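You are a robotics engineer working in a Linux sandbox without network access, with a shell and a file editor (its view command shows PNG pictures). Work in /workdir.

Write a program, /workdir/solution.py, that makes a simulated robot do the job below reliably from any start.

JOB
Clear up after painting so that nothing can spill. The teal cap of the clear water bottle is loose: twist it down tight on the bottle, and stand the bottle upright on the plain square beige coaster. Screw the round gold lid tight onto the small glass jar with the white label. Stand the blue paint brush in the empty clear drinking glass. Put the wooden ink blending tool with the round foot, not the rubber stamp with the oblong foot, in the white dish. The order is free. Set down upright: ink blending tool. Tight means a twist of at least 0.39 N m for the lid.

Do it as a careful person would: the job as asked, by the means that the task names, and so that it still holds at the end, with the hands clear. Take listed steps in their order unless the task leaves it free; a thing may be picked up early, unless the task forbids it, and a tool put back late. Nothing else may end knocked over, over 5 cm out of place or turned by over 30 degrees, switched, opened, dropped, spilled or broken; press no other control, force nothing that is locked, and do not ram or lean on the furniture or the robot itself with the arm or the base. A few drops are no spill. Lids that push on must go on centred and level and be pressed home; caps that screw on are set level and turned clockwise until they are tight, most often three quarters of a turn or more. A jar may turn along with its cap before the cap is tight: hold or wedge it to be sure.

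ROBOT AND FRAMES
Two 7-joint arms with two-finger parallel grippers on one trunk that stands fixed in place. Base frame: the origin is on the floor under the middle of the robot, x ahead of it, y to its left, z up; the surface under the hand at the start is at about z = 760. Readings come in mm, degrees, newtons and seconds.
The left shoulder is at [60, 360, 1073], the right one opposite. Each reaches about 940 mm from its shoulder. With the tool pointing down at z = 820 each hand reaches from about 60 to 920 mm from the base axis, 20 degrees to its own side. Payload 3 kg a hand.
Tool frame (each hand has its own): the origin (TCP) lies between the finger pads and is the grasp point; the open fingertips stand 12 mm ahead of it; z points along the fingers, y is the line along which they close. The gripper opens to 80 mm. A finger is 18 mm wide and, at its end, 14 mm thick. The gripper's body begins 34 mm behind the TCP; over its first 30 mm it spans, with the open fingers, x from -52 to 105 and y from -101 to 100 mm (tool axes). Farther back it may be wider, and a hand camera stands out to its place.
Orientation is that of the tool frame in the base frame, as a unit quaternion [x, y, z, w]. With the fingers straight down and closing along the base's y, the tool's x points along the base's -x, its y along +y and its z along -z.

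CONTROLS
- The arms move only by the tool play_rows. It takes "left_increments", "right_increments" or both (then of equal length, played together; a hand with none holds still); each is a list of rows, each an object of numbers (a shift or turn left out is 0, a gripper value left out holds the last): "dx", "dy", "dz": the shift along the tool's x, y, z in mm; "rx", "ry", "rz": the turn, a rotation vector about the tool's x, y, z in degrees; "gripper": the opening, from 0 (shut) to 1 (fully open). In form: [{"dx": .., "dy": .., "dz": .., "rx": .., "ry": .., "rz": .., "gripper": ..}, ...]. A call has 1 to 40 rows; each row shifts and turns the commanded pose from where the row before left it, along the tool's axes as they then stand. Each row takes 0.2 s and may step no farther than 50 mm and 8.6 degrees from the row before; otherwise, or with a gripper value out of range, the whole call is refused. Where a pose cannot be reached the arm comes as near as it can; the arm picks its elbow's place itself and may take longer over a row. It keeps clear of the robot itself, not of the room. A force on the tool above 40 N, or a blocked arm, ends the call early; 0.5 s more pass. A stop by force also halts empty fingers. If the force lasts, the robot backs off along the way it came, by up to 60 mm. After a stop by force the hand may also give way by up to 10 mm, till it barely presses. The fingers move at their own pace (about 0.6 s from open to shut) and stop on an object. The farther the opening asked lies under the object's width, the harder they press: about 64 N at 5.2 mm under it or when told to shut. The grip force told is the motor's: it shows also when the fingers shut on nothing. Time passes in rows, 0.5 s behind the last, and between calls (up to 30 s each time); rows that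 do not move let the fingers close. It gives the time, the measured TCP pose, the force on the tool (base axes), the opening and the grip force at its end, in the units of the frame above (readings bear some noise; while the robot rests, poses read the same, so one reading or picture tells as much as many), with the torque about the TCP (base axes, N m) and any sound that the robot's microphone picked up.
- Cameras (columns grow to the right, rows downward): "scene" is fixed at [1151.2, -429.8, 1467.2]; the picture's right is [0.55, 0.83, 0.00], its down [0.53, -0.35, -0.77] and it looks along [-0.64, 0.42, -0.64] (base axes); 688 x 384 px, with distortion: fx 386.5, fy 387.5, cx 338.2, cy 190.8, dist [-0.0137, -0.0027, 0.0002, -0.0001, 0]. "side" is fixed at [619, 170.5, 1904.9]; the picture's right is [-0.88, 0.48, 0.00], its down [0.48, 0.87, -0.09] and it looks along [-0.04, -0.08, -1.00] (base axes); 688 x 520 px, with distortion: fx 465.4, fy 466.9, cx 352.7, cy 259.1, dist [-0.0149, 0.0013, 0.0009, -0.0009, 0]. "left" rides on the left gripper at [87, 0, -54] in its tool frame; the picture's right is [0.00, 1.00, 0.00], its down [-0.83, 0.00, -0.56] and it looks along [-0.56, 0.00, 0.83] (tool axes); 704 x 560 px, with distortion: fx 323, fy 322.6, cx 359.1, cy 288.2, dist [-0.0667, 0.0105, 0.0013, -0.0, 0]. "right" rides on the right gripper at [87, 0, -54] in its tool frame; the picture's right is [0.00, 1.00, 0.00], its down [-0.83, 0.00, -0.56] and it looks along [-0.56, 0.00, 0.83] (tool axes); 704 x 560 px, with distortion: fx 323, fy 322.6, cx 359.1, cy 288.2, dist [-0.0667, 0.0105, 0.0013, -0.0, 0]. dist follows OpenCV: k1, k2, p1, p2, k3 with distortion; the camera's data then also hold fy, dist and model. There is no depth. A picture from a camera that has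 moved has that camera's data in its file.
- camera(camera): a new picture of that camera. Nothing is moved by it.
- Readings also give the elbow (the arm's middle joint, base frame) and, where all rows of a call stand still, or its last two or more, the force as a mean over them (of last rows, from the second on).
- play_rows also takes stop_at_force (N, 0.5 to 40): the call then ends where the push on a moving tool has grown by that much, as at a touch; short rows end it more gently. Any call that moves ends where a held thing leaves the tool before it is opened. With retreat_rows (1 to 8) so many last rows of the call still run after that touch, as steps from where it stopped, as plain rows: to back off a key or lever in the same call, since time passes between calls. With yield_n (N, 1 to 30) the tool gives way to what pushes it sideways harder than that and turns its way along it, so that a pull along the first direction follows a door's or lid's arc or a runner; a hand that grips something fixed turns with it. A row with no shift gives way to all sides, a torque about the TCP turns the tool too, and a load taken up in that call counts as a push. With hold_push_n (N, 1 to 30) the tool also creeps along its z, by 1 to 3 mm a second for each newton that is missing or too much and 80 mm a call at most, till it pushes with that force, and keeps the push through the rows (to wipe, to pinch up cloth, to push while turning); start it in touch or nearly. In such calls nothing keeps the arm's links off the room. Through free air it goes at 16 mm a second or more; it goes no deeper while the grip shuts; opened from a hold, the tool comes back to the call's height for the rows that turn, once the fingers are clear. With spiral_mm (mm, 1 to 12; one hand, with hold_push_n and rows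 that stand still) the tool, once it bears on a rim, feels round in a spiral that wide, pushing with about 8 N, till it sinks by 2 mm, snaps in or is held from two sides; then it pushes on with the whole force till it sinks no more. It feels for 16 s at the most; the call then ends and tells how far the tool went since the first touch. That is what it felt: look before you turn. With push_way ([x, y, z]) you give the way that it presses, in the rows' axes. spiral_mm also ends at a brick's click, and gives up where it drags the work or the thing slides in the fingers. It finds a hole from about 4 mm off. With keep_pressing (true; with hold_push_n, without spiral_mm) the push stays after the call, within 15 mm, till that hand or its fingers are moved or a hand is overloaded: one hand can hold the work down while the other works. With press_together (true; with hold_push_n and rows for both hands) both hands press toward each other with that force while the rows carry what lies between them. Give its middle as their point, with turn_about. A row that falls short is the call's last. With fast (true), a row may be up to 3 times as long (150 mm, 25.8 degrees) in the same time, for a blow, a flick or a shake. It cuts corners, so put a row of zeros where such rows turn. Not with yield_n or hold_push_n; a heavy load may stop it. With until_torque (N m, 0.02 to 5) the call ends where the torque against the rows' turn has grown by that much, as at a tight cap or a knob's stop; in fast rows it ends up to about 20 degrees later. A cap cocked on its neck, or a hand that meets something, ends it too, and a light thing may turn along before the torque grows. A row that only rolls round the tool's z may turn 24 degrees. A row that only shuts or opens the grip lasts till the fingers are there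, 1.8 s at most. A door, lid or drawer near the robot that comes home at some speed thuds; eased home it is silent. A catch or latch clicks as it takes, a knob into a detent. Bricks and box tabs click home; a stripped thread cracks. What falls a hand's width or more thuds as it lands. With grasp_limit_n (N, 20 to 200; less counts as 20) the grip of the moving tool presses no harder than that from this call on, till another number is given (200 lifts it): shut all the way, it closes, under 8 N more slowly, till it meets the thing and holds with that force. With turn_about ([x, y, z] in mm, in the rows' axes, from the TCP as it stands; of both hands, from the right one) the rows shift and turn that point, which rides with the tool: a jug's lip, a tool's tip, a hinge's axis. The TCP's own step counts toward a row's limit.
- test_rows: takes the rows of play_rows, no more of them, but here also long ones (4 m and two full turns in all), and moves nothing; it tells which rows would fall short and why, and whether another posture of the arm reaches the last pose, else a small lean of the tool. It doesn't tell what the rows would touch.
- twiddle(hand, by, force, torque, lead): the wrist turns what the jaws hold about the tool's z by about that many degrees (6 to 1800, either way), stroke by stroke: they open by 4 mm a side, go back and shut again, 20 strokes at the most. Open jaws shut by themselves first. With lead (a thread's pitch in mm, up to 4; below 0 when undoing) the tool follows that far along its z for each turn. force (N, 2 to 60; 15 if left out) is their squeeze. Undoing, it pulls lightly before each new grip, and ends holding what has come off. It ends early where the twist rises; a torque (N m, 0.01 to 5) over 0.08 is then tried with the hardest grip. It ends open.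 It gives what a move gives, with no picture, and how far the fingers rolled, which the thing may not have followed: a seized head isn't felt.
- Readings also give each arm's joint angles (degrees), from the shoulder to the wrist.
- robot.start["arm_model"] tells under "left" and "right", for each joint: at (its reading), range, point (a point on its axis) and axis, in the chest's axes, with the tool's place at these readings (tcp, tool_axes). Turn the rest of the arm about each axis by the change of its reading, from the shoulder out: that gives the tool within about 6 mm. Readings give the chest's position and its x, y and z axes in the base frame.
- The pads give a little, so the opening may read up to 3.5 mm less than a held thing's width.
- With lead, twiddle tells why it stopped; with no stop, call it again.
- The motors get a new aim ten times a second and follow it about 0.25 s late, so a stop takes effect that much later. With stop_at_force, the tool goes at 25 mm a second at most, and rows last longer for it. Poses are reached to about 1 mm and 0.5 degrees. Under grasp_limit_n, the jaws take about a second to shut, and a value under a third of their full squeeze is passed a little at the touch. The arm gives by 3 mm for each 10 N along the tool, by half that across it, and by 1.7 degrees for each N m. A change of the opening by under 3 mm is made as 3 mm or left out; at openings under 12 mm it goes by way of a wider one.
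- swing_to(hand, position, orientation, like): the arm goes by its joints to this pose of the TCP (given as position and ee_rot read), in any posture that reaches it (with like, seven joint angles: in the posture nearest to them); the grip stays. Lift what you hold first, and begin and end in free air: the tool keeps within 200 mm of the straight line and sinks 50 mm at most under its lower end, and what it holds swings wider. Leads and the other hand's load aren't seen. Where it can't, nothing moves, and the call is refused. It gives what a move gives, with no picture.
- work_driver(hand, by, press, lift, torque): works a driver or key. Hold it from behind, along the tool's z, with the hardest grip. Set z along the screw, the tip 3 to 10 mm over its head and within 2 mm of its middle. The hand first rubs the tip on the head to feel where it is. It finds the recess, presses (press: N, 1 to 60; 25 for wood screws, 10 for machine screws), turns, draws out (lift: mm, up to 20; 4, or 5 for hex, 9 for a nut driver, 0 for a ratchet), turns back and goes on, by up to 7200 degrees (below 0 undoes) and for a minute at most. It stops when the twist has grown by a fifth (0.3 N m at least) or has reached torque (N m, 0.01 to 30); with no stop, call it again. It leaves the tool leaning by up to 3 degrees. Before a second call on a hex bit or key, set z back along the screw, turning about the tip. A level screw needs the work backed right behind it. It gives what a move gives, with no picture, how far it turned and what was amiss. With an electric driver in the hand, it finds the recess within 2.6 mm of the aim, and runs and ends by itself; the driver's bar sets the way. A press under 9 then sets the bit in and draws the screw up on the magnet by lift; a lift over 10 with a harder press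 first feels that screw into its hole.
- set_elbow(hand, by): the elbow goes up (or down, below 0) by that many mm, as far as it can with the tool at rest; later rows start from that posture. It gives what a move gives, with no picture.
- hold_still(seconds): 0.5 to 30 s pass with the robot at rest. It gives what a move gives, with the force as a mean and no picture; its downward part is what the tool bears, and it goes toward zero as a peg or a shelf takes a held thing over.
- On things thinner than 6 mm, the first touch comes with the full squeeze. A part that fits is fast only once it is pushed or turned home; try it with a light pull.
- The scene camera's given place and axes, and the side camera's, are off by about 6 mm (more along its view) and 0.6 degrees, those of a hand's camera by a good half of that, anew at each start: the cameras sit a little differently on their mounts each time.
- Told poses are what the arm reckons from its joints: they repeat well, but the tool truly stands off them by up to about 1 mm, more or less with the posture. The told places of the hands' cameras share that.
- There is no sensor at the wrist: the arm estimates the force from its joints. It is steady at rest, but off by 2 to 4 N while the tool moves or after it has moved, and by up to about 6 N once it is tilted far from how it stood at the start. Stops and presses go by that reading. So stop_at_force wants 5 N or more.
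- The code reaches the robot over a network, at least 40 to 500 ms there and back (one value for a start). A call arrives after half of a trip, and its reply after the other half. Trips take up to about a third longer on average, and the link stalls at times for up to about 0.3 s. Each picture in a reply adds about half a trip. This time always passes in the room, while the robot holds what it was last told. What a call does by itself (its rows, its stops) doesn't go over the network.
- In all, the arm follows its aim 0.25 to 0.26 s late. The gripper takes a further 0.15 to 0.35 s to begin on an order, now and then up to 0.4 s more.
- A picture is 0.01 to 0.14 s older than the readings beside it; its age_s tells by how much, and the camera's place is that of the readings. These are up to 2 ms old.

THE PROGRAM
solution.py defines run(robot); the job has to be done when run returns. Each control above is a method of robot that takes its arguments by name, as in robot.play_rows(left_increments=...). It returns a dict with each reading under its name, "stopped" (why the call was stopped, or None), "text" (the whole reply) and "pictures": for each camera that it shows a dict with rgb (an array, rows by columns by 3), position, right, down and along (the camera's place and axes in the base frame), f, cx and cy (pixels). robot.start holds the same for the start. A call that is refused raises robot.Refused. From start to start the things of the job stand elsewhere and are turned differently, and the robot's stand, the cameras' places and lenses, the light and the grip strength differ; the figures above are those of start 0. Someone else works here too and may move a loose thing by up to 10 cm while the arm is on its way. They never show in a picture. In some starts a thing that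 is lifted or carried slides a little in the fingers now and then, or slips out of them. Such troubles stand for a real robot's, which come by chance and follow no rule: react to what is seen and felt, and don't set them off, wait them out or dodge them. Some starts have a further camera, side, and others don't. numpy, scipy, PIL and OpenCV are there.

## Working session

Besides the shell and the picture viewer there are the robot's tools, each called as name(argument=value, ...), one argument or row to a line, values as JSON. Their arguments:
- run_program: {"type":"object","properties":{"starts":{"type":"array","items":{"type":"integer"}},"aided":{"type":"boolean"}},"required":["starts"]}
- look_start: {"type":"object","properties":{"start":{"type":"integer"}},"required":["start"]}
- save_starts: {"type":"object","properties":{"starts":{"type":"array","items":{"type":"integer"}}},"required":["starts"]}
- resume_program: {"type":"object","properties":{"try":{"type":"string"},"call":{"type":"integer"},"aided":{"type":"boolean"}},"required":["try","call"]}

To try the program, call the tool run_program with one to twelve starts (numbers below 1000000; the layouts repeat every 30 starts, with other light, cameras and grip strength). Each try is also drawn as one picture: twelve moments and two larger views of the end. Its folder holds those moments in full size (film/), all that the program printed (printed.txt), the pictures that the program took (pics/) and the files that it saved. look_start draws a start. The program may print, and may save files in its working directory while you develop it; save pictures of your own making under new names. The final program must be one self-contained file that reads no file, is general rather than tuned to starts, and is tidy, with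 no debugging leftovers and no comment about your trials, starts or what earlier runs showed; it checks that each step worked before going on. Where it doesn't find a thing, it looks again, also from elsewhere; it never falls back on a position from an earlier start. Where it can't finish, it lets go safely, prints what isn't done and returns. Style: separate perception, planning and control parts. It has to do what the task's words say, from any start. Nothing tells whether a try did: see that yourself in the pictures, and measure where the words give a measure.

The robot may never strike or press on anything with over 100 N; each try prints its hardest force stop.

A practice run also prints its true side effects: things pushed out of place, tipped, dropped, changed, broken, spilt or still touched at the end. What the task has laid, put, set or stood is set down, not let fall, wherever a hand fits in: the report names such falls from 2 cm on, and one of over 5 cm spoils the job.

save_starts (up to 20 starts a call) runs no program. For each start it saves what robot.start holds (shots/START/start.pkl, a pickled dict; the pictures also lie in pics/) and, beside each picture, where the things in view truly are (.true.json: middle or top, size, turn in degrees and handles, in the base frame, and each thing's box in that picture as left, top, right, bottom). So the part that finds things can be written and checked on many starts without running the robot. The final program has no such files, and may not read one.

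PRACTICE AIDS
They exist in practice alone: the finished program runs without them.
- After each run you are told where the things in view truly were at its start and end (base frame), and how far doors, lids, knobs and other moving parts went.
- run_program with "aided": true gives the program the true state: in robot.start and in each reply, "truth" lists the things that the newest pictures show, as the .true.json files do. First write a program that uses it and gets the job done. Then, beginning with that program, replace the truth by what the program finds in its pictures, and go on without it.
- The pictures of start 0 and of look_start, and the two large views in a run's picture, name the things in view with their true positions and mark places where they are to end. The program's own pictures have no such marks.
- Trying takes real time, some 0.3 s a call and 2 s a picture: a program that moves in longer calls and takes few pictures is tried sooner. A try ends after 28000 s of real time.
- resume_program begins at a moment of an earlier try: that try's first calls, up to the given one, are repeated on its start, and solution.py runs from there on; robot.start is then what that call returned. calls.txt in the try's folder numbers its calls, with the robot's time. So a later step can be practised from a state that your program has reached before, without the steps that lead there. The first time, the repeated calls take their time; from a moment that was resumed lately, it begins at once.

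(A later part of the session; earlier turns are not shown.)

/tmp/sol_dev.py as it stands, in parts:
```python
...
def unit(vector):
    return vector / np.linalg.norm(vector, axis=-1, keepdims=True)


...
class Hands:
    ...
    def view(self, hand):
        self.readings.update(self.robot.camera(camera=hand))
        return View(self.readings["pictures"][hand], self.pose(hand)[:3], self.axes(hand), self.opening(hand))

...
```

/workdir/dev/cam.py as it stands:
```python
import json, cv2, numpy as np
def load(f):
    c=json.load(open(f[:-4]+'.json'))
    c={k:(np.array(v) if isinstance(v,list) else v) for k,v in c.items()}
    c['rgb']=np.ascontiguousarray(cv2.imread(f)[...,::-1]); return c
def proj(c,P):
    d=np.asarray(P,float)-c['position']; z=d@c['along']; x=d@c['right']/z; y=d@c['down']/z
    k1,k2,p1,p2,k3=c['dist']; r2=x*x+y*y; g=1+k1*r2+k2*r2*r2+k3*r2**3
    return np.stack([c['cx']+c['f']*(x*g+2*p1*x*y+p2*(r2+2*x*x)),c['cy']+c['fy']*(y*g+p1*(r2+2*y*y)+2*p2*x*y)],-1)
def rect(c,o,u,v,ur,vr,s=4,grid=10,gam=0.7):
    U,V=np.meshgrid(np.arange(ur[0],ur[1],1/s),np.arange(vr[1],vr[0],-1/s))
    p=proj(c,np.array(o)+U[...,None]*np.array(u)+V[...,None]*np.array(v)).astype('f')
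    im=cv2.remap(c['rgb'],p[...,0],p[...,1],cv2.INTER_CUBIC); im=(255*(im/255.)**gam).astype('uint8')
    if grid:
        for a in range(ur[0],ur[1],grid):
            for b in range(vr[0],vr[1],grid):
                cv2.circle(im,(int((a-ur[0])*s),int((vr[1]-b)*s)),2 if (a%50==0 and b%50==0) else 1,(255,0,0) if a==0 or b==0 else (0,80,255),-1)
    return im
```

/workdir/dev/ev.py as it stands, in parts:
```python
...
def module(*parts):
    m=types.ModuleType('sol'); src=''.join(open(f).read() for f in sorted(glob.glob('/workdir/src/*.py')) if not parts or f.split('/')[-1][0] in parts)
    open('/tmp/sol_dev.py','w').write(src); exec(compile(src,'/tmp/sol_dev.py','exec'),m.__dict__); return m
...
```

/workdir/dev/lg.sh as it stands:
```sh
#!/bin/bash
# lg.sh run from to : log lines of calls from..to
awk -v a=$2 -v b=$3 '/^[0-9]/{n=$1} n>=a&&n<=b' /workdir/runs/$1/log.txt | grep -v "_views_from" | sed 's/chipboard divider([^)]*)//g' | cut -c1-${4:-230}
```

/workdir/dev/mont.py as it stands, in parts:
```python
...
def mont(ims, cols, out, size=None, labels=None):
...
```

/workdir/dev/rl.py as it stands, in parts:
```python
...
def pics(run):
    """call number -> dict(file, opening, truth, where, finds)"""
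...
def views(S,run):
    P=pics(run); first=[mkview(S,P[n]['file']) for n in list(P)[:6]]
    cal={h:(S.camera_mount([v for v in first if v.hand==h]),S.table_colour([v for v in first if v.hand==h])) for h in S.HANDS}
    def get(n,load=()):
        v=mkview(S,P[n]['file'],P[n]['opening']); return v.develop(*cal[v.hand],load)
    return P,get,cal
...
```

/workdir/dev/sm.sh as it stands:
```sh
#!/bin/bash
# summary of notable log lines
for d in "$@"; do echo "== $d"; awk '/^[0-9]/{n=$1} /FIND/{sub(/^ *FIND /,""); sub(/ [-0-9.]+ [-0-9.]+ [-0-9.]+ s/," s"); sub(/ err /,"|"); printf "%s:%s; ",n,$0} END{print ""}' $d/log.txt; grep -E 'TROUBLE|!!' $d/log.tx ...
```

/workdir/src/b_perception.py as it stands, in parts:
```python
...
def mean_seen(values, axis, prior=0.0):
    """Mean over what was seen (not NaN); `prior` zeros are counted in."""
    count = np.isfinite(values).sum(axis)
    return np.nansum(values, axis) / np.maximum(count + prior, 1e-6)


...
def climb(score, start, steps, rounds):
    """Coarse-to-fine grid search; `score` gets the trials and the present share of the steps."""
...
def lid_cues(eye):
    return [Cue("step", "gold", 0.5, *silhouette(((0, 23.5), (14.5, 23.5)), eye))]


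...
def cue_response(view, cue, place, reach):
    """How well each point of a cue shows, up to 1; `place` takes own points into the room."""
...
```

```bash
cd /workdir; ls runs | tail -12; dev/sm.sh runs/014_*
```

```text
012_start1
013_start31
013_start6
013_start9
014_start32
014_start34
014_start41
014_start42
014_start43
014_start44
014_start51
014_start59
== runs/014_start32
14:tool s0.44|0.8 -0.8; 21:dish s0.78|-0.9 -0.4; 40:bottle s0.85|-0.2 0.9; 52:bottle s0.94|-0.1 1.2; 56:bottle s0.79|-1.1 2.6; 77:bottle s0.96|-0.3 0.5; 83:coaster s0.88|1.1 0.7; 102:lid s0.96|1.4 0.3; 109:jar s0.96|-0.4 0.0; 122:closed jar s0.94|-0.1 0.2; 135:closed jar s0.92|1.6 2.3; 140:closed jar s0.85|-0.1 2.2; 166:closed jar s0.94|-0.6 0.9; 190:brush s0.78|0.1 2.2; 196:glass s0.57|0.9 0.7; 
157 326s tighten.set_opening  L[542.4 -64.0 849.3|64 -30] F-0 -1 -2 Tz0.11/-0.20 o50.8 jar(540 -66 804 -136 0) lid(541 -66 844 -143 0) !! left hand out of reach, approached as far as the arm can: row 1 (row 1: the arm can't take that pose from this posture; short by 0
== runs/014_start34
14:tool s0.95|0.9 0.1; 20:dish s0.66|-1.2 0.4; 39:bottle s0.76|0.4 -0.6; 51:bottle s0.89|1.3 0.8; 55:bottle s0.79|0.6 1.3; 77:bottle s0.96|-0.3 0.4; 83:coaster s0.89|0.6 0.0; 102:lid s0.96|0.4 -0.6; 108:jar s0.95|1.2 -1.1; 140:closed jar s0.91|1.7 0.8; 146:closed jar s0.91|0.3 -1.8; 198:brush s0.47|1.0 1.6; 204:glass s0.87|0.7 0.8; 
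116 243s close_jar.put_lid_on  R[672.7 94.4 870.8|30 -12] F0 1 -0 Tz0.21/-0.10 o45.6 J36 73 2 29 -0 90 -174 jar(662 89 818 145 12) lid(670 94 860 108 12) !! right hand out of reach, approached as far as the arm can: row 3 (row 3: the arm is stretched; short by 3.0 mm and 0.0 degrees)
  TROUBLE the lid does not sink onto the jar
121 259s travel.move  R[571.7 -219.9 858.1|180 1] F1 -0 3 Tz0.04/-0.05 o45.6 J42 20 -26 131 16 33 5 jar(570 -220 804 -64 1) lid(571 -219 847 -102 1) !! stopped in row 10 (right hand): the force on the tool passed its limit at 40 N (the readings are from after the stop); the command
  TROUBLE a move was stopped: stopped in row 10 (right hand): the force on the tool passed its limit at 40 N (the readings are from after the stop); the commanded pose is now the measured one
207 466s _run_code.put_brush_away  R[683.6 244.7 914.2|220 -58] F0 1 1 Tz0.09/-0.15 o6.9 J51 61 -16 73 -24 -12 37 bottle(505 162 849 -145 5) brush(681 244 867 -141 75) cap(507 168 928 -50 5) !! the right forearm leant on something, up to 14 N
== runs/014_start41
14:tool s0.95|-0.2 0.0; 21:dish s0.78|-0.6 0.6; 40:bottle s0.96|0.3 0.6; 52:bottle s0.91|-0.6 1.8; 56:bottle s0.69|-0.2 2.7; 79:bottle s0.96|-0.4 -0.4; 85:coaster s0.87|-0.9 0.2; 104:lid s0.95|-0.5 0.8; 112:jar s0.95|-0.9 0.3; 125:closed jar s0.87|0.3 3.2; 131:closed jar s0.78|0.6 1.2; 181:brush s0.85|1.7 -2.9; 205:brush s0.45|2.4 0.6; 212:glass s0.72|-0.1 1.3; 
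== runs/014_start42
14:tool s0.80|0.2 1.0; 21:dish s0.64|-1.2 1.2; 40:bottle s0.81|0.4 -0.4; 52:bottle s0.93|-1.7 0.2; 58:coaster s0.81|-0.2 -0.4; 66:bottle s0.85|0.9 0.9; 71:bottle s0.75|1.6 2.3; 104:lid s0.94|-0.3 -0.3; 111:jar s0.76|-0.7 -0.2; 163:brush s0.60|0.3 -0.8; 170:glass s0.95|0.2 -0.7; 
122 238s tighten.travel  L[613.0 -204.2 1028.1|279 13] F-0 0 -0 Tz0.11/-0.26 o79.5 J81 76 -91 61 90 91 119 R[357.7 -572.3 1110.2|175 -0] F-1 0 -0 Tz-0.26/0.11 o65.9 J4 -42 -34 145 -22 73 -10  !! left hand out of reach, approached as far as the arm can: row 21 (row 21: joint 7 at its end (1 is at the shoulder); short by 10.0
123 240s tighten.travel  L[613.0 -204.3 1026.8|279 13] F-1 0 0 Tz0.07/-0.11 o79.5 R[355.1 -574.6 1111.2|176 0] F-0 -0 0 Tz-0.11/0.07 o65.9  !! left hand out of reach, approached as far as the arm can: row 1 (row 1: joint 7 at its end (1 is at the shoulder); short by 11.0 m
  TROUBLE a pose was not reached
135 262s tighten.travel  L[640.9 -201.8 1032.3|276 15] F1 0 1 Tz-0.05/0.17 o79.5 J72 67 -72 52 74 84 119 R[364.4 -533.9 1119.3|180 2] F-2 -0 -1 Tz0.17/-0.05 o79.9 J-10 -38 -16 145 -11 74 -19  !! left hand out of reach, approached as far as the arm can: row 16 (row 16: joint 7 at its end (1 is at the shoulder); short by 6.0 
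136 263s tighten.travel  L[642.8 -203.7 1031.5|277 15] F-0 1 -0 Tz0.00/0.12 o79.5 R[361.1 -541.2 1119.6|180 2] F0 0 -1 Tz0.12/0.00 o79.9  !! left hand out of reach, approached as far as the arm can: row 1 (row 1: joint 7 at its end (1 is at the shoulder); short by 8.0 mm
  TROUBLE a pose was not reached
148 285s tighten.travel  L[643.3 -198.6 1030.0|276 15] F1 1 -0 Tz0.17/-0.16 o79.5 J71 66 -69 52 72 83 119 R[365.7 -534.0 1120.3|180 2] F-0 1 0 Tz-0.16/0.17 o79.9 J-10 -38 -16 145 -11 74 -19  !! left hand out of reach, approached as far as the arm can: row 16 (row 16: joint 7 at its end (1 is at the shoulder); short by 6.0 
149 286s tighten.travel  L[643.3 -201.5 1029.5|277 15] F0 1 -0 Tz-0.07/-0.03 o79.5 R[361.7 -540.7 1120.4|180 1] F-1 1 -0 Tz-0.03/-0.07 o79.9  !! left hand out of reach, approached as far as the arm can: row 1 (row 1: joint 7 at its end (1 is at the shoulder); short by 8.0 mm
  TROUBLE a pose was not reached
== runs/014_start43
14:tool s0.77|-0.1 -0.1; 21:dish s0.64|-1.6 -1.3; 40:bottle s0.71|-0.6 -0.1; 52:bottle s0.92|-0.3 0.4; 56:bottle s0.75|-1.3 1.5; 83:bottle s0.96|-1.0 -0.3; 89:coaster s0.86|-0.4 -0.6; 108:lid s0.96|-0.3 -0.4; 114:jar s0.94|0.6 0.9; 127:closed jar s0.79|0.7 -0.5; 140:closed jar s0.91|0.3 1.3; 146:closed jar s0.72|-1.3 -0.2; 176:closed jar s0.79|-1.6 0.7; 200:brush s0.86|4.0 -2.8; 206:glass s0.90|-0.1 0.6; 
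== runs/014_start44
14:tool s0.93|-1.6 -0.7; 20:dish s0.77|-1.9 -0.5; 39:bottle s0.96|-0.4 -0.9; 51:bottle s0.86|-0.4 1.2; 55:bottle s0.78|-0.7 1.5; 77:bottle s0.96|-1.6 -1.4; 83:coaster s0.88|-1.3 -1.5; 102:lid s0.96|0.2 0.6; 108:jar s0.84|-0.9 0.2; 121:closed jar s0.95|-0.7 0.5; 134:closed jar s0.94|0.2 2.0; 139:closed jar s0.84|-1.0 2.2; 166:closed jar s0.95|-0.8 0.0; 190:brush s0.69|3.8 -5.4; 212:brush s0.66|3.0 -3.9; 234:brush s0.66|4.2 -4.8; 
  TROUBLE there is no room for the hand at the glass
  TROUBLE there is no room for the hand at the glass
  TROUBLE there is no room for the hand at the glass
== runs/014_start51
14:tool s0.92|-0.5 -0.4; 20:dish s0.69|-1.2 0.2; 39:bottle s0.96|0.0 -0.3; 51:bottle s0.96|-0.8 -1.2; 64:bottle s0.89|-0.5 1.5; 68:bottle s0.76|-0.6 1.1; 90:bottle s0.83|-1.7 -1.1; 96:coaster s0.86|0.6 -1.6; 115:lid s0.95|-0.2 -1.1; 121:jar s0.77|0.1 0.9; 134:closed jar s0.91|-1.1 0.4; 147:closed jar s0.93|-0.3 1.8; 152:closed jar s0.93|-0.5 -1.1; 186:closed jar s0.96|-1.7 -0.0; 210:brush s0.40|-0.3 0.2; 216:glass s0.81|-0.3 -0.8; 
== runs/014_start59
14:tool s0.95|0.2 -1.4; 20:dish s0.67|0.2 -2.2; 39:bottle s0.81|-0.5 -1.6; 51:bottle s0.94|0.4 -3.0; 55:bottle s0.84|1.7 -1.3; 79:bottle s0.96|0.1 -0.2; 85:coaster s0.88|1.2 -0.6; 104:lid s0.93|0.8 -0.9; 110:jar s0.96|-0.7 -0.8; 142:bottle s0.96|4.1 0.5; 148:coaster s0.72|332.5 -180.4; 167:bottle s0.96|2.3 0.0; 173:coaster s0.87|1.2 -0.6; 192:closed jar s0.94|0.8 -0.1; 197:closed jar s0.94|-0.2 -2.3; 247:bottle s0.95|4.7 0.4; 253:coaster s0.73|331.7 -180.3; 272:brush s0.77|2.2 -4.8; 296:brush s0.79|1.3 -2.4; 318:brush s0.78|1.5 -1.9; 
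  TROUBLE the lid does not sink onto the jar
123 242s travel.move  R[575.0 -220.3 855.7|270 0] F0 -2 6 Tz-0.01/0.03 o45.8 J-13 20 27 131 -18 32 -61 jar(574 -219 804 107 0) lid(575 -219 847 -90 0) !! stopped in row 11 (right hand): the force on the tool passed its limit at 51 N (the readings are from after the stop); the command
  TROUBLE a move was stopped: stopped in row 11 (right hand): the force on the tool passed its limit at 51 N (the readings are from after the stop); the commanded pose is now the measured one
  TROUBLE there is no room for the hand at the glass
  TROUBLE there is no room for the hand at the glass
```

```bash
cd /workdir; dev/lg.sh 014_start34 100 128 330; echo; dev/lg.sh 014_start59 103 124 330
```

```text
100 205s hover.travel  L[329.4 600.0 1120.2|180 -0] F0 1 2 Tz-0.22/0.32 o79.9 J-16 -38 -22 145 -14 72 -29 R[570.4 -218.1 1010.3|180 0] F0 0 0 Tz0.32/-0.22 o65.0 J15 1 1 127 0 52 15 
101 207s travel.move  R[571.1 -217.8 837.5|180 -0] F0 -0 2 Tz0.06/-0.22 o65.0 J15 20 1 131 -1 28 16 
102 0s confirm.look_at CAM 
  FIND lid 570.4 -220.6 0.0 s0.96 err 0.4 -0.6
103 209s grasp.move  R[570.1 -220.7 807.8|180 -0] F-0 -0 2 Tz0.25/-0.20 o65.0 
104 212s grasp.approach  R[570.5 -220.9 775.6|180 0] F-1 0 2 Tz0.34/-0.18 o65.0 
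105 214s grasp.squeeze  R[570.6 -220.8 775.8|180 0] F-1 1 2 Tz0.34/-0.18 o46.3 lid(570 -220 768 -90 0)
106 216s carry.move  R[570.7 -220.9 787.4|180 0] F-0 0 -0 Tz0.13/-0.18 o46.3 lid(570 -220 779 -90 0)
107 225s carry.move  R[668.8 93.3 911.2|30 -0] F-0 -1 1 Tz0.23/-0.04 o45.6 J12 56 41 67 -36 69 -158 lid(668 94 900 108 0)
108 0s carry_to.look_at CAM 
  FIND jar 668.2 91.9 0.0 s0.95 err 1.2 -1.1
109 227s put_lid_on.move  R[660.9 87.6 878.8|30 12] F0 0 1 Tz0.17/-0.03 o45.6 lid(662 89 868 109 12)
110 228s put_lid_on.move  R[662.0 87.9 870.1|30 12] F0 0 1 Tz0.20/-0.07 o45.6 lid(663 90 859 109 12)
111 233s close_jar.put_lid_on  R[668.0 91.9 860.1|30 -0] F0 0 1 Tz0.23/-0.09 o45.6 J12 60 39 68 -37 64 -158 lid(667 93 849 108 1)
112 235s put_lid_on.feel_down  R[668.4 91.7 858.1|30 0] F0 -1 2 Tz0.43/-0.02 o45.6 J12 60 39 68 -37 64 -157 jar(667 92 804 146 0) lid(668 92 847 108 0) !! TOUCH
113 236s put_lid_on.feel_down  R[668.4 91.7 858.1|30 0] F0 -0 2 Tz0.43/-0.05 o45.6 lid(667 92 847 108 0) !! TOUCH
114 239s put_lid_on.move  R[672.6 94.3 877.8|30 -12] F0 0 0 Tz0.22/-0.10 o45.6 jar(662 89 825 145 12) lid(670 94 867 108 12)
115 241s put_lid_on.move  R[673.2 94.5 872.6|30 -12] F1 -0 -1 Tz0.30/-0.13 o45.6 jar(663 89 820 145 12) lid(671 94 862 108 12)
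116 243s close_jar.put_lid_on  R[672.7 94.4 870.8|30 -12] F0 1 -0 Tz0.21/-0.10 o45.6 J36 73 2 29 -0 90 -174 jar(662 89 818 145 12) lid(670 94 860 108 12) !! right hand out of reach, approached as far as the arm can: row 3 (row 3: the arm is stretched; short by 3.0 mm and 0.0 degrees)
117 246s put_lid_on.feel_down  R[670.8 93.2 859.9|30 -5] F-0 -1 2 Tz0.35/-0.08 o45.6 J36 58 1 58 -0 69 -173 jar(665 91 806 146 6) lid(669 93 849 108 6) !! TOUCH
118 248s put_lid_on.feel_down  R[669.8 92.8 859.1|30 -3] F0 -1 0 Tz0.14/-0.08 o45.6 J36 55 1 64 -1 63 -173 jar(667 92 805 146 3) lid(669 93 848 108 3) !! TOUCH
  TROUBLE the lid does not sink onto the jar
119 250s rise.move  R[670.1 92.3 1011.1|30 -2] F-0 0 1 Tz0.16/-0.11 o45.6 jar(667 92 957 146 3) lid(669 93 1000 108 3)
120 256s let_go.travel  R[568.9 -220.4 1011.6|180 1] F0 0 0 Tz0.10/-0.08 o45.6 J40 1 -25 127 0 53 15 jar(569 -220 957 -64 0) lid(569 -220 1000 -102 0)
121 259s travel.move  R[571.7 -219.9 858.1|180 1] F1 -0 3 Tz0.04/-0.05 o45.6 J42 20 -26 131 16 33 5 jar(570 -220 804 -64 1) lid(571 -219 847 -102 1) !! stopped in row 10 (right hand): the force on the tool passed its limit at 40 N (the readings are from after the stop); the command
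  TROUBLE a move was stopped: stopped in row 10 (right hand): the force on the tool passed its limit at 40 N (the readings are from after the stop); the commanded pose is now the measured one
122 260s let_go.set_down  R[571.2 -221.0 858.0|180 0] F1 -1 2 Tz0.00/-0.06 o45.6 J42 19 -25 131 16 33 4 jar(570 -221 804 -64 1) lid(570 -221 847 -102 1) !! TOUCH
123 262s set_down.feel_down  R[571.3 -220.8 858.0|180 1] F1 0 1 Tz-0.05/-0.03 o45.6 J42 19 -26 131 15 33 5 lid(570 -220 847 -102 1) !! TOUCH
124 264s set_down.set_opening  R[571.3 -220.6 858.1|180 0] F1 0 1 Tz-0.10/-0.03 o65.7 jar(570 -216 804 -64 0) lid(570 -216 847 -102 0)
125 266s set_down.move  R[570.8 -220.9 892.4|180 0] F1 0 1 Tz0.21/-0.04 o65.7 
126 268s rise.move  R[570.3 -221.7 1011.3|180 0] F1 0 1 Tz0.19/0.02 o65.7 

103 199s travel.move  R[571.4 -222.7 837.6|270 -0] F0 -1 2 Tz-0.02/0.04 o66.0 J6 20 8 132 -6 29 -71 
104 0s confirm.look_at CAM 
  FIND lid 570.8 -220.9 0.0 s0.93 err 0.8 -0.9
105 201s grasp.move  R[570.2 -221.1 807.4|270 0] F0 1 2 Tz0.09/0.03 o66.0 
106 203s grasp.approach  R[571.1 -221.5 775.3|270 0] F1 -1 2 Tz0.15/0.02 o66.0 
107 205s grasp.squeeze  R[571.1 -221.5 775.4|270 0] F1 -0 2 Tz0.03/0.02 o45.8 lid(570 -220 768 -90 1)
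108 207s carry.move  R[570.9 -220.7 788.0|270 -0] F1 0 -1 Tz0.07/0.02 o45.8 lid(570 -220 780 -90 1)
109 213s carry.move  R[503.5 -143.9 908.8|20 -0] F1 -0 0 Tz0.01/0.01 o45.8 J-7 7 32 138 -7 36 -169 lid(502 -145 898 20 0)
110 0s carry_to.look_at CAM 
  FIND jar 502.3 -142.8 0.0 s0.96 err -0.7 -0.8
111 215s put_lid_on.move  R[496.0 -145.5 878.9|20 12] F2 0 1 Tz0.06/0.04 o45.8 lid(496 -146 868 20 12)
112 216s put_lid_on.move  R[495.6 -145.5 869.7|20 12] F-0 -1 2 Tz0.03/-0.03 o45.8 lid(496 -146 859 20 12)
113 220s close_jar.put_lid_on  R[503.1 -142.4 858.9|20 0] F1 -1 1 Tz-0.03/-0.03 o45.5 J-6 15 30 138 -15 29 -163 jar(501 -143 805 -142 0) lid(501 -143 848 20 0)
114 221s put_lid_on.feel_down  R[503.0 -142.1 857.8|20 0] F2 -1 1 Tz0.02/-0.02 o45.5 J-6 15 30 139 -15 29 -163 jar(501 -143 804 -142 0) lid(501 -143 847 20 0) !! TOUCH
115 223s put_lid_on.feel_down  R[503.1 -142.0 857.8|20 0] F1 -2 2 Tz0.05/-0.03 o45.5  !! TOUCH
116 224s put_lid_on.move  R[510.1 -140.5 877.4|20 -12] F2 -1 -1 Tz-0.08/0.06 o45.5 jar(497 -145 825 -143 12) lid(506 -142 867 20 12)
117 226s put_lid_on.move  R[510.5 -139.5 870.1|20 -12] F2 0 0 Tz0.00/-0.01 o45.5 jar(498 -144 818 -142 12) lid(506 -141 860 20 13)
118 230s close_jar.put_lid_on  R[502.4 -142.8 859.3|20 -0] F0 -1 0 Tz0.04/0.01 o45.5 J-6 15 31 138 -15 30 -163 jar(500 -143 806 -143 1) lid(500 -143 849 20 1)
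119 232s put_lid_on.feel_down  R[502.7 -142.6 857.7|20 0] F0 -2 2 Tz0.14/0.04 o45.5 J-6 15 30 139 -16 29 -163 jar(501 -143 804 -143 0) lid(501 -143 847 20 0) !! TOUCH
120 233s put_lid_on.feel_down  R[502.5 -142.8 857.7|20 0] F-0 -2 -0 Tz0.25/0.04 o45.5  !! TOUCH
  TROUBLE the lid does not sink onto the jar
121 235s rise.move  R[502.7 -142.9 1010.0|20 0] F0 -1 -1 Tz-0.03/0.10 o45.5 jar(501 -143 956 -142 0) lid(501 -144 999 20 0)
122 239s let_go.travel  R[571.6 -221.1 1010.8|270 0] F1 -1 -0 Tz-0.05/0.12 o45.5 J-15 1 30 126 -1 53 -74 jar(571 -220 957 108 0) lid(571 -220 1000 -90 0)
123 242s travel.move  R[575.0 -220.3 855.7|270 0] F0 -2 6 Tz-0.01/0.03 o45.8 J-13 20 27 131 -18 32 -61 jar(574 -219 804 107 0) lid(575 -219 847 -90 0) !! stopped in row 11 (right hand): the force on the tool passed its limit at 51 N (the readings are from after the stop); the command
  TROUBLE a move was stopped: stopped in row 11 (right hand): the force on the tool passed its limit at 51 N (the readings are from after the stop); the commanded pose is now the measured one
124 243s let_go.set_down  R[572.0 -221.7 855.7|270 0] F3 -0 2 Tz-0.09/-0.06 o45.8 J-13 20 27 131 -18 32 -62 jar(571 -221 804 107 0) lid(572 -221 847 -90 1) !! TOUCH
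```

```bash
cd /workdir; grep SURVEY runs/014_start59/log.txt | cut -c1-420; cat dev/sim.py; cat dev/ev.py; cat dev/rl.py; cat dev/ed.py
```

```text
  SURVEY 6 bottle(528 -47 s0.83 e2.1) glass(689 262 s0.70 e1.6) dish(546 193 s0.64 e3.2) coaster(503 45 s0.66 e3.1) brush(724 -73 284 s0.76 e3.4) jar(504 -144 s0.64 e2.4) lid(571 -223 s0.88 e3.4) stamp(790 8 s0.47 e1.7) tool(645 -57 s0.79 e3.1) 5s
  SURVEY 6 bottle(528 -47 s0.83 e2.0) glass(689 262 s0.67 e1.5) dish(546 193 s0.69 e3.1) coaster(503 45 s0.65 e2.8) brush(724 -73 284 s0.75 e3.5) jar(504 -144 s0.68 e2.7) lid(571 -223 s0.89 e3.0) stamp(790 8 s0.47 e1.7) tool(547 193 s0.78 e1.6) 5s
  SURVEY 6 bottle(504 48 s0.67 e0.5) glass(689 262 s0.64 e1.1) dish(546 193 s0.71 e3.0) coaster(504 46 s0.57 e1.9) brush(724 -73 284 s0.76 e2.8) jar(504 -144 s0.67 e2.7) lid(571 -223 s0.89 e3.0) stamp(790 9 s0.45 e1.4) tool(547 193 s0.79 e1.5) 5s
  SURVEY 6 bottle(504 48 s0.66 e0.4) glass(689 262 s0.64 e1.6) dish(545 193 s0.70 e3.2) coaster(833 -134 s0.56 e376.4) brush(724 -73 284 s0.74 e3.5) closed jar(568 -223 s0.90 e3.3) stamp(790 8 s0.48 e2.3) tool(547 192 s0.78 e1.7) 5s
  SURVEY 6 bottle(834 -136 s0.85 e3.9) glass(689 261 s0.65 e2.2) dish(546 193 s0.72 e3.3) coaster(503 45 s0.68 e3.2) brush(724 -73 284 s0.64 e3.0) closed jar(568 -223 s0.87 e3.3) stamp(790 7 s0.46 e2.8) tool(547 192 s0.79 e2.2) 4s
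  SURVEY 6 bottle(502 47 s0.67 e1.0) glass(689 262 s0.65 e1.5) dish(546 193 s0.68 e2.7) coaster(505 45 s0.59 e2.7) brush(724 -74 284 s0.71 e4.0) closed jar(568 -223 s0.89 e3.3) stamp(789 8 s0.46 e2.3) tool(548 193 s0.82 e1.5) 5s
  SURVEY 6 bottle(502 47 s0.68 e1.0) glass(689 262 s0.50 e1.5) dish(546 193 s0.63 e3.2) coaster(833 -135 s0.58 e376.7) brush(724 -72 285 s0.73 e2.4) closed jar(569 -223 s0.91 e2.6) stamp(790 9 s0.46 e1.4) tool(547 193 s0.78 e1.3) 4s
  SURVEY 6 bottle(835 -135 s0.85 e3.5) glass(689 262 s0.69 e1.7) dish(546 193 s0.71 e2.9) coaster(503 45 s0.70 e3.1) brush(724 -73 284 s0.74 e3.6) closed jar(569 -222 s0.89 e2.2) stamp(788 7 s0.47 e3.2) tool(547 192 s0.79 e1.9) 4s
  SURVEY 6 bottle(835 -135 s0.87 e3.4) glass(689 261 s0.70 e2.0) dish(546 193 s0.71 e3.0) coaster(503 45 s0.70 e3.1) brush(660 -39 284 s0.73 e3.6) closed jar(569 -222 s0.89 e2.2) stamp(789 7 s0.46 e3.1) tool(547 192 s0.80 e1.9) 4s
  SURVEY 6 bottle(835 -135 s0.88 e3.6) glass(689 261 s0.62 e2.0) dish(546 193 s0.68 e3.1) coaster(503 45 s0.70 e3.4) brush(660 -39 284 s0.72 e3.8) closed jar(569 -222 s0.88 e2.5) stamp(789 7 s0.45 e3.5) tool(547 192 s0.80 e1.6) 4s
  SURVEY 6 bottle(835 -135 s0.87 e3.6) glass(690 261 s0.59 e2.3) dish(547 193 s0.66 e2.7) coaster(504 45 s0.75 e2.9) brush(661 -37 284 s0.77 e2.4) closed jar(569 -222 s0.92 e2.2) stamp(788 8 s0.46 e3.2) tool(548 192 s0.80 e1.7) 5s
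import sys; sys.path.insert(0,'/workdir/dev')
from ev import *
S=module('a','b','c')
def fake(s,L=None):
    st=start(s); arms={h:S.Arm(st['arm_model'][h],st['chest position'],st['chest axes']) for h in S.HANDS}
    L0=layout(s); L=L or L0; dx,dy=L0['lid'][0]-620,L0['lid'][1]+220
    g=S.level_grid(S.AREA,S.MAP_CELL,0); X=g[...,0]-dx; Y=g[...,1]-dy
    bx=lambda x,y,a,b:(abs(X-x)<a)&(abs(Y-y)<b)
    bulky=bx(840,110,34,47)|bx(840,220,34,47)|bx(795,395,32,47)|bx(850,-470,22,22)
    cov=bulky|bx(915,-244,77,162)|bx(965,50,57,72)|bx(900,490,100,60)
    return S.Scene(arms,{k:S.Sighting(*v,1.) for k,v in L.items()},g,(X>500)&~cov,cov,bulky)
def f(p): return 'NONE' if not p else '%s(%d,%d)'%(p[0][0],p[1][3],p[1][4])
def go(sc):
    T=sc.things; out=[]
    p=S.plan_transfer(sc,'tool',T['dish'],7); out.append('tool '+f(p)+('' if p else str(S.plan_relay(sc,'tool',40)))); T['tool']=T['dish']
    h=S.plan_holds(sc,'bottle',[T['bottle'][:2]])[0]; h2=S.plan_holds(sc,'bottle',[T['coaster'][:2]],4)[0]
    out.append('bot %.0f/%.0f %s'%(h.merit,h2.merit,f(S.plan_transfer(sc,'bottle',T['coaster'],4))))
    if max(h.merit,h2.merit)<0: out.append(str(S.plan_workplace(sc,'bottle')))
    T['bottle']=T['coaster']
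    p=S.plan_lid(sc); out.append('lid '+f(p)+(' %d'%S.plan_roll(sc,p[0],'lid',T['jar'],95)[1] if p else ''))
    T['closed jar']=T.pop('jar'); T.pop('lid')
    h=S.plan_holds(sc,'closed jar',[T['closed jar'][:2]])[0]; out.append('jar %.0f'%h.merit)
    if h.merit<0:
        w=S.plan_workplace(sc,'closed jar'); out.append('NOSPOT' if w is None else 'move %d'%S.apart(w,T['closed jar']))
    else: out.append('%s%d'%(h.holder[0],h.pose[3]))
    p=S.plan_brush(sc); out.append('brush '+f(p))
    if p: out.append(str(S.plan_standing(sc,p[0],S.brush_in_hand(T['brush'],p[1]))[0][3:].round()))
    else:
        p=S.plan_brush_relay(sc); out.append('relay '+f(p)+(str(p[2].round()) if p else ''))
    return ' '.join(out)
if __name__=='__main__':
    for s in range(30):
        t0=time.time(); print(s,go(fake(s)),'%.0fs'%(time.time()-t0))
import sys,glob,time,types,warnings; sys.path.insert(0,'/workdir/dev')
from cam import load; from tr import *; from mont import *
def module(*parts):
    m=types.ModuleType('sol'); src=''.join(open(f).read() for f in sorted(glob.glob('/workdir/src/*.py')) if not parts or f.split('/')[-1][0] in parts)
    open('/tmp/sol_dev.py','w').write(src); exec(compile(src,'/tmp/sol_dev.py','exec'),m.__dict__); return m
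CAMAX=np.array([[0,1,0],[-.8268,0,-.5625],[-.5625,0,.8268]]); CAMP=np.array([86.67,0,-53.49])
def mkview(S,f,opening=79.9):
    c=load(f); R=np.array([c['right'],c['down'],c['along']]).T@CAMAX
    v=S.View(c,c['position']-R@CAMP,R,opening); v.file=f; v.hand='left' if 'left' in f else 'right'; return v
NAMES={'water bottle':'bottle','chipboard blank':'coaster','clip jar':'jar','paint brush':'brush','ink blending tool':'tool','sponge dish':'dish','brush water glass':'glass','rubber stamp':'stamp'}
def layout(s):
    o={}
    for t in truth(s%30):
        n=NAMES.get(t['name'])
        if t['name']=='lid' and t['size'][0]>40: n='lid'
        if n: o[n]=(t['centre'][0],t['centre'][1],t['yaw'])
    o['stamp']=(o['lid'][0]+220,o['lid'][1]+230,-90); o['brush']=(*o['brush'][:2],o['brush'][2]+180)
    return o
def survey(S,d):
    fs=[f for f in sorted(glob.glob(d+'/pics/*.png')) if '000_' not in f and ('left' in f or 'right' in f)][:6]
    V=[mkview(S,f) for f in fs]; cal={}
    for h in ('left','right'):
        W=[v for v in V if v.hand==h]; cal[h]=(S.camera_mount(W),S.table_colour(W))
        for v in W: v.develop(*cal[h])
    return V,cal
if __name__=='__main__':
    S=module('a','b')
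    for d in sys.argv[1:]:
        s=int(d.split('start')[-1]); t0=time.time(); V,cal=survey(S,d); L=layout(s); out=[]
        for k in S.LOOKS:
            F=S.sightings(k,V); t=L.get(k,(0,0,0))
            ok=lambda f: S.apart(f,t)<10 and (k!='brush' or abs((f.yaw-t[2]+180)%360-180)<5)
            g=[f for f in F if ok(f)]; b=[f.score for f in F if not ok(f)]
            out.append('%s %s/%02d'%(k[:4],'%.1f:%02d'%(S.apart(g[0],t),g[0].score*100) if g else '--',100*max(b+[0])))
        print(s,' '.join(out),'%.0fs'%(time.time()-t0))
import sys,re,os; sys.path.insert(0,'/workdir/dev')
from ev import *
def pics(run):
    """call number -> dict(file, opening, truth, where, finds)"""
    d='/workdir/runs/'+run; fs=[f for f in sorted(glob.glob(d+'/pics/*.png'),key=lambda f:int(os.path.basename(f).split('_')[0])) if '/000_' not in f]
    out={}; T={}; op={'L':79.9,'R':79.9}; last=None
    for l in open(d+'/log.txt'):
        if l.startswith('  FIND') and last: out[last]['finds'].append(l.strip()[5:])
        if l.startswith('  '): continue
        for n,v in re.findall(r'(\w+)\(([-\d ]+)\)',l): T[n]=tuple(map(float,v.split()))
        for h,o in re.findall(r'([LR])\[[^\]]*\] F[^o]*o([\d.]+)',l): op[h]=float(o)
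        if ' CAM' in l:
            f=fs[len(out)]; last=int(l.split()[0])
            out[last]=dict(file=f,opening=op['L' if 'left' in f else 'R'],truth=dict(T),where=l.split()[2],finds=[])
    return out
def views(S,run):
    P=pics(run); first=[mkview(S,P[n]['file']) for n in list(P)[:6]]
    cal={h:(S.camera_mount([v for v in first if v.hand==h]),S.table_colour([v for v in first if v.hand==h])) for h in S.HANDS}
    def get(n,load=()):
        v=mkview(S,P[n]['file'],P[n]['opening']); return v.develop(*cal[v.hand],load)
    return P,get,cal
def show(run,ns,cols=2,size=(600,477),out='/tmp/a.png'):
    P=pics(run); mont([load(P[n]['file'])['rgb'] for n in ns],cols,out,size,ns)
if __name__=='__main__': show(sys.argv[1],[int(a) for a in sys.argv[2:]],*( (3,(440,350)) if len(sys.argv)>6 else ()))
def sub(part,*pairs):
    import glob
    p=glob.glob(f'/workdir/src/{part}_*.py')[0]; s=open(p).read()
    for a,b in zip(pairs[::2],pairs[1::2]):
        assert s.count(a)==1,(s.count(a),a)
        s=s.replace(a,b)
    open(p,'w').write(s)
def fn(part,name,new):
    """replace the def/class called name (any indent) by new text"""
    import glob,re
    p=glob.glob(f'/workdir/src/{part}_*.py')[0]; L=open(p).read().split('\n')
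    idx=[i for i,l in enumerate(L) if re.match(r'\s*(def|class) '+name+r'\b',l)]; assert len(idx)==1,(name,idx)
    i=idx[0]; ind=len(L[i])-len(L[i].lstrip()); j=i+1
    while j<len(L) and (not L[j].strip() or len(L[j])-len(L[j].lstrip())>ind): j+=1
    k=j
    while not L[k-1].strip(): k-=1
    L[i:(k if new else j)]=new.strip('\n').split('\n') if new else []
    open(p,'w').write('\n'.join(L))
```

```bash
cd /workdir; cat > dev/sl.py <<'E'
# slides / moves in logs
import sys,re,numpy as np
for d in sys.argv[1:]:
    T={}; H={}; off={}; out=[]
    for l in open(d+'/log.txt'):
        if l.startswith('  '): continue
        ch={n:np.array(list(map(float,v.split()))) for n,v in re.findall(r'([a-z]+\-?\d*)\(([-\d ]+)\)',l.split('!!')[0])}
        for h,p,a,o in re.findall(r'([LR])\[([^|]*)\|([^\]]*)\] F[^o]*o([\d.]+)',l): H[h]=(np.array(list(map(float,p.split()))),float(o),list(map(float,a.split())))
        w=l.split()
        for n,v in ch.items():
            if n in T and len(v)==5 and np.linalg.norm(v[:2]-T[n][:2])>6 and ('_views' in l or 'hover' in l or 'grasp.' in l or 'travel' in l or 'CAM' in l): out.append('%s:%s MOVED %s %s'%(w[0],w[2],n,(v-T[n]).round()))
        T.update(ch)
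        if len(w)<3: continue
        for h,(p,o,a) in H.items():
            if h+'[' not in l: continue
            if 'squeeze' in w[2]:
                n=min((n for n in('lid','cap','tool','brush') if n in T),key=lambda n:np.linalg.norm(T[n][:2]-p[:2])); off[h]=(n,T[n][:3]-p)
            elif h in off and w[2].startswith(('carry','set_down.feel','put_brush_away.move')):
                n,o0=off[h]; o1=T[n][:3]-p
                dd=(np.hypot(*o1[:2])-np.hypot(*o0[:2]),o1[2]-o0[2]) if n!='brush' else (np.linalg.norm(o1)-np.linalg.norm(o0),(o1[2]-o0[2])*w[2].startswith('carry'))
                if np.abs(dd).max()>1.7: out.append('%s:%s SLID %s %s tilt %d'%(w[0],w[2],n,np.round(dd,1),T[n][4])); off[h]=(n,o1)
    print(d,'; '.join(out))
E
python3 dev/sl.py runs/01[34]_*; ls runs/*/log.txt | wc -l; python3 dev/rl.py 014_start34 108 >/dev/null; python3 - <<'E'
import sys; sys.path.insert(0,'/workdir/dev')
from rl import *
ims=[load(pics(r)[n]['file'])['rgb'] for r,n in(('014_start34',108),('014_start59',110),('014_start32',109),('014_start44',108))]
mont(ims,2,'/tmp/a.png',(704,560),[34,59,32,44])
E
```

```text
runs/013_start31 174:put_brush_away.move SLID brush [33.4 -0. ] tilt 60; 175:put_brush_away.move SLID brush [150.5  -0. ] tilt 60
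runs/013_start6 
runs/013_start9 207:put_brush_away.move SLID brush [32. -0.] tilt 61; 208:put_brush_away.move SLID brush [155.8  -0. ] tilt 61
runs/014_start32 108:carry.move SLID lid [-1.8  0.2] tilt 0; 202:put_brush_away.move SLID brush [32.2 -0. ] tilt 60; 203:put_brush_away.move SLID brush [151.1  -0. ] tilt 60
runs/014_start34 107:carry.move SLID lid [ 0.1 -3.4] tilt 0; 120:let_go.travel MOVED jar [ -98. -312.    0. -210.   -3.]; 120:let_go.travel MOVED lid [-100. -313.    0. -210.   -3.]; 203:carry.move SLID brush [ 2.1 -0.9] tilt 0; 211:put_brush_away.move SLID brush [34.1 -0. ] tilt 60; 212:put_brush_away.move SLID brush [146.7  -0. ] tilt 60
runs/014_start41 218:put_brush_away.move SLID brush [37.5 -0. ] tilt 61; 219:put_brush_away.move SLID brush [162.  -0.] tilt 61
runs/014_start42 176:put_brush_away.move SLID brush [23.5 -0. ] tilt 60; 177:put_brush_away.move SLID brush [137.5  -0. ] tilt 60
runs/014_start43 212:put_brush_away.move SLID brush [33.2 -0. ] tilt 60; 213:put_brush_away.move SLID brush [155.2  -0. ] tilt 60
runs/014_start44 
runs/014_start51 222:put_brush_away.move SLID brush [32.7 -0. ] tilt 64; 223:put_brush_away.move SLID brush [150.7  -0. ] tilt 64
runs/014_start59 109:carry.move SLID lid [-0.  -3.4] tilt 0; 122:let_go.travel MOVED jar [ 70. -77.   1. 250.   0.]; 122:let_go.travel MOVED lid [  70.  -76.    1. -110.    0.]; 125:set_down.feel_down SLID lid [-0.1  2.8] tilt 2; 168:grasp.move MOVED notebook [  0. -61. -17.   0.   0.]; 169:grasp.approach MOVED notebook [ 0. 61. 17.  0.  0.]
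18
```

View /tmp/a.png

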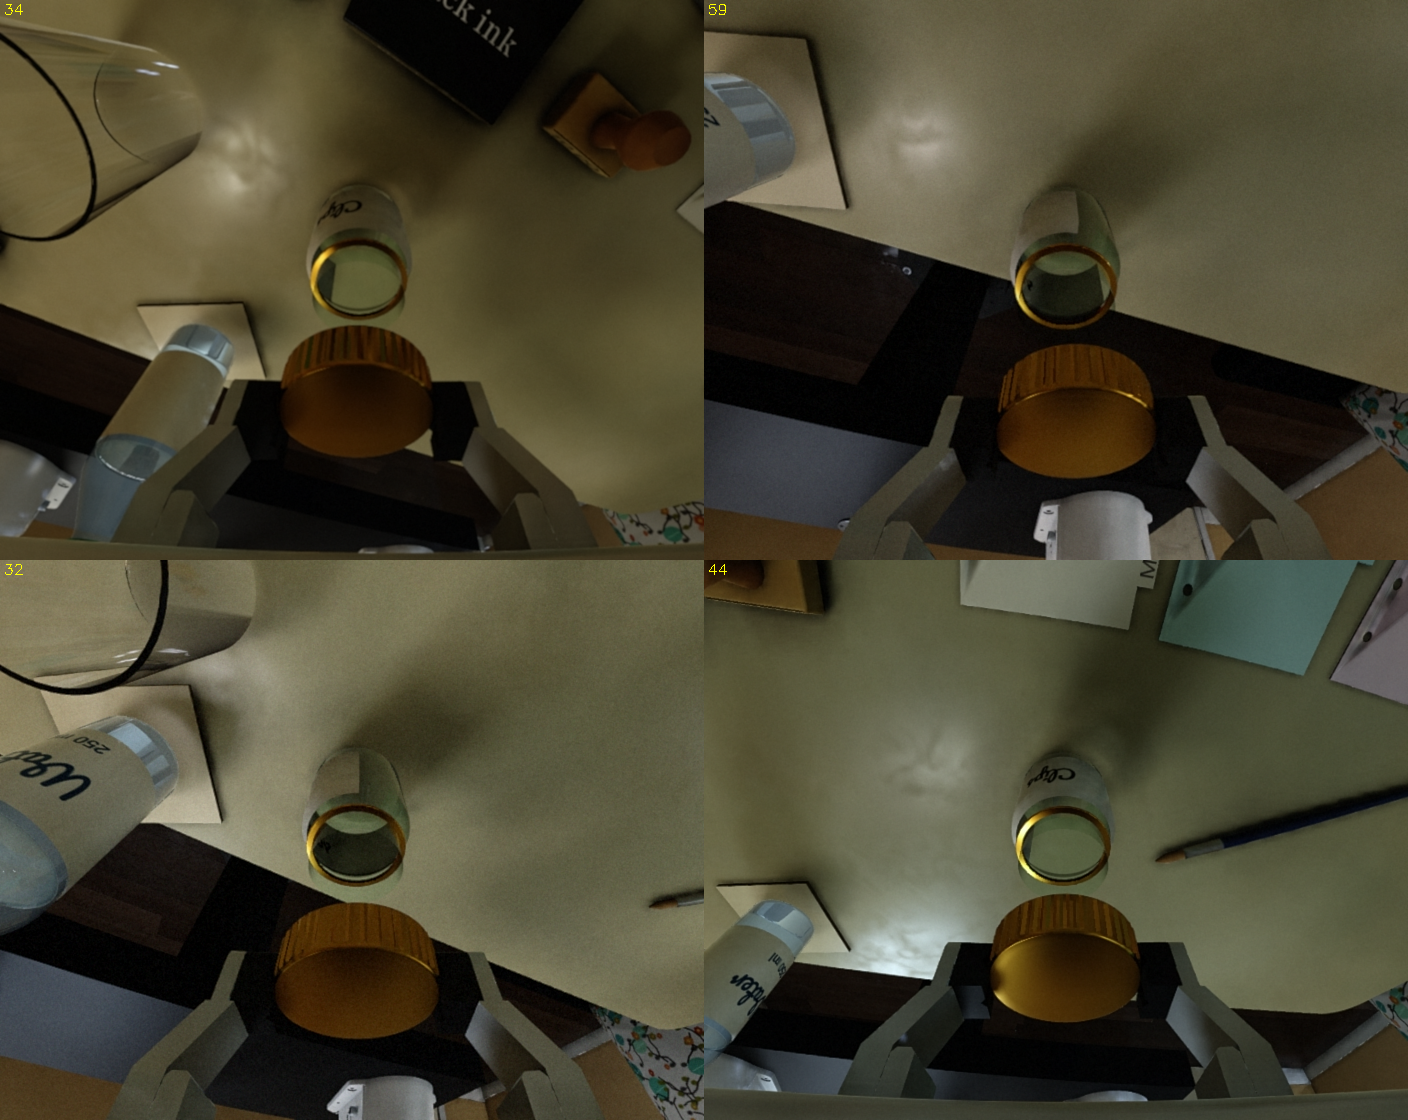

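```bash
cd /workdir; cat > /tmp/t.py <<'E'
import sys; sys.path.insert(0,'/workdir/dev')
from rl import *
S=module('a','b','c')
def held(view,guess,reach):
    for _ in range(2):
        cue=S.lid_cues(view.eye-guess)[0]
        ways=np.array([*view.frame[:2],3*S.unit(guess-view.eye)])
        def score(t,share):
            return S.mean_seen(S.cue_response(view,cue,lambda p:guess+(t@ways)[:,None]+p,max(3*share,reach)),1)
        t=S.climb(score,(0,0,0),(1.5,1.5,1.5),5); s=score(t[None],.4)[0]; guess=guess+t@ways
    return guess,s
for d in sorted(glob.glob('runs/*/log.txt')):
    r=d.split('/')[1]
    try: P,get,cal=views(S,r)
    except Exception as e: continue
    for n,p in P.items():
        if p['where'].startswith('carry_to') and any(f.startswith('jar') for f in p['finds']):
            v=get(n); t=np.array(p['truth']['lid'][:3])-(0,0,7.5); tj=np.array(p['truth']['jar'][:3])
            j=np.array(list(map(float,p['finds'][0].split()[1:3]))+[tj[2]])
            o=[]
            for reach in(0.5,0.8):
                g,s=held(v,v.tcp-15.5*S.UP,reach); o.append('%s err %s s%.2f'%(((g-v.tcp)@v.axes).round(1),((g-t)@v.axes).round(1),s))
            print(r,n,*o,'jar err',((j-tj)@v.axes).round(1)[:2])
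E
python3 /tmp/t.py
```

```text
007_start1 140 [ 0.8 -0.1 15. ] err [ 1.4 -0.7 -1. ] s0.83 [ 0.2 -0.  15.6] err [ 0.8 -0.6 -0.4] s0.86 jar err [-1.4 -1.5]
013_start31 110 [-0.6 -0.2 16.1] err [-0.6 -0.2  0.7] s0.80 [-0.  -0.4 15.2] err [-0.  -0.4 -0.2] s0.86 jar err [-2.8  0.1]
013_start6 109 [-1.9  0.2 17.7] err [-1.2  0.7  1.6] s0.85 [-0.8 -0.4 16.5] err [-0.1  0.1  0.4] s0.90 jar err [-1.   1.4]
013_start9 112 [-1.2 -0.3 15.7] err [ 0.4  0.3 -0.2] s0.82 [-1.  -0.7 15.5] err [ 0.6 -0.1 -0.4] s0.87 jar err [0.8 0.2]
014_start32 109 [ 1.7 -0.2 14. ] err [ 2.1 -0.6 -1. ] s0.92 [ 1.5 -0.1 14.2] err [ 1.9 -0.5 -0.8] s0.93 jar err [-0.3 -0.2]
014_start34 108 [-1.6 -0.  19.9] err [-0.8  1.   0.6] s0.91 [-1.6  0.1 19.9] err [-0.8  1.1  0.6] s0.91 jar err [0.5 1.6]
014_start41 112 [-3.2  0.  17.6] err [-2.3 -0.4  1.4] s0.91 [-2.9 -0.2 17.5] err [-2.  -0.6  1.3] s0.91 jar err [-0.7 -0.6]
014_start42 111 [-1.2 -0.4 16.4] err [ 0.  -0.8  0.1] s0.87 [-0.7 -0.3 16.1] err [ 0.6 -0.7 -0.2] s0.88 jar err [-0.7  0.2]
014_start43 114 [-1.4 -0.  15.8] err [-1.1  0.2  0.9] s0.74 [-0.8  0.4 15.5] err [-0.5  0.6  0.6] s0.77 jar err [-1.1  0.1]
014_start44 108 [ 0.5 -0.2 15.5] err [-0.  -0.7 -1.6] s0.90 [ 0.3 -0.5 15.7] err [-0.3 -1.  -1.4] s0.91 jar err [-0.9 -0.4]
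014_start51 121 [ 0.3 -0.4 13.5] err [ 1.1 -0.1 -1.9] s0.75 [ 0.2 -0.6 13.4] err [ 1.  -0.3 -1.9] s0.83 jar err [-0.1 -0.9]
014_start59 110 [-0.1 -0.  17. ] err [ 1.9  0.1 -1.5] s0.90 [-1.1  0.1 17.6] err [ 1.   0.2 -0.9] s0.92 jar err [-0.9  0.5]
numpy/lib/_nanfunctions_impl.py:1214: RuntimeWarning: Mean of empty slice
  return np.nanmean(a, axis, out=out, keepdims=keepdims)
```

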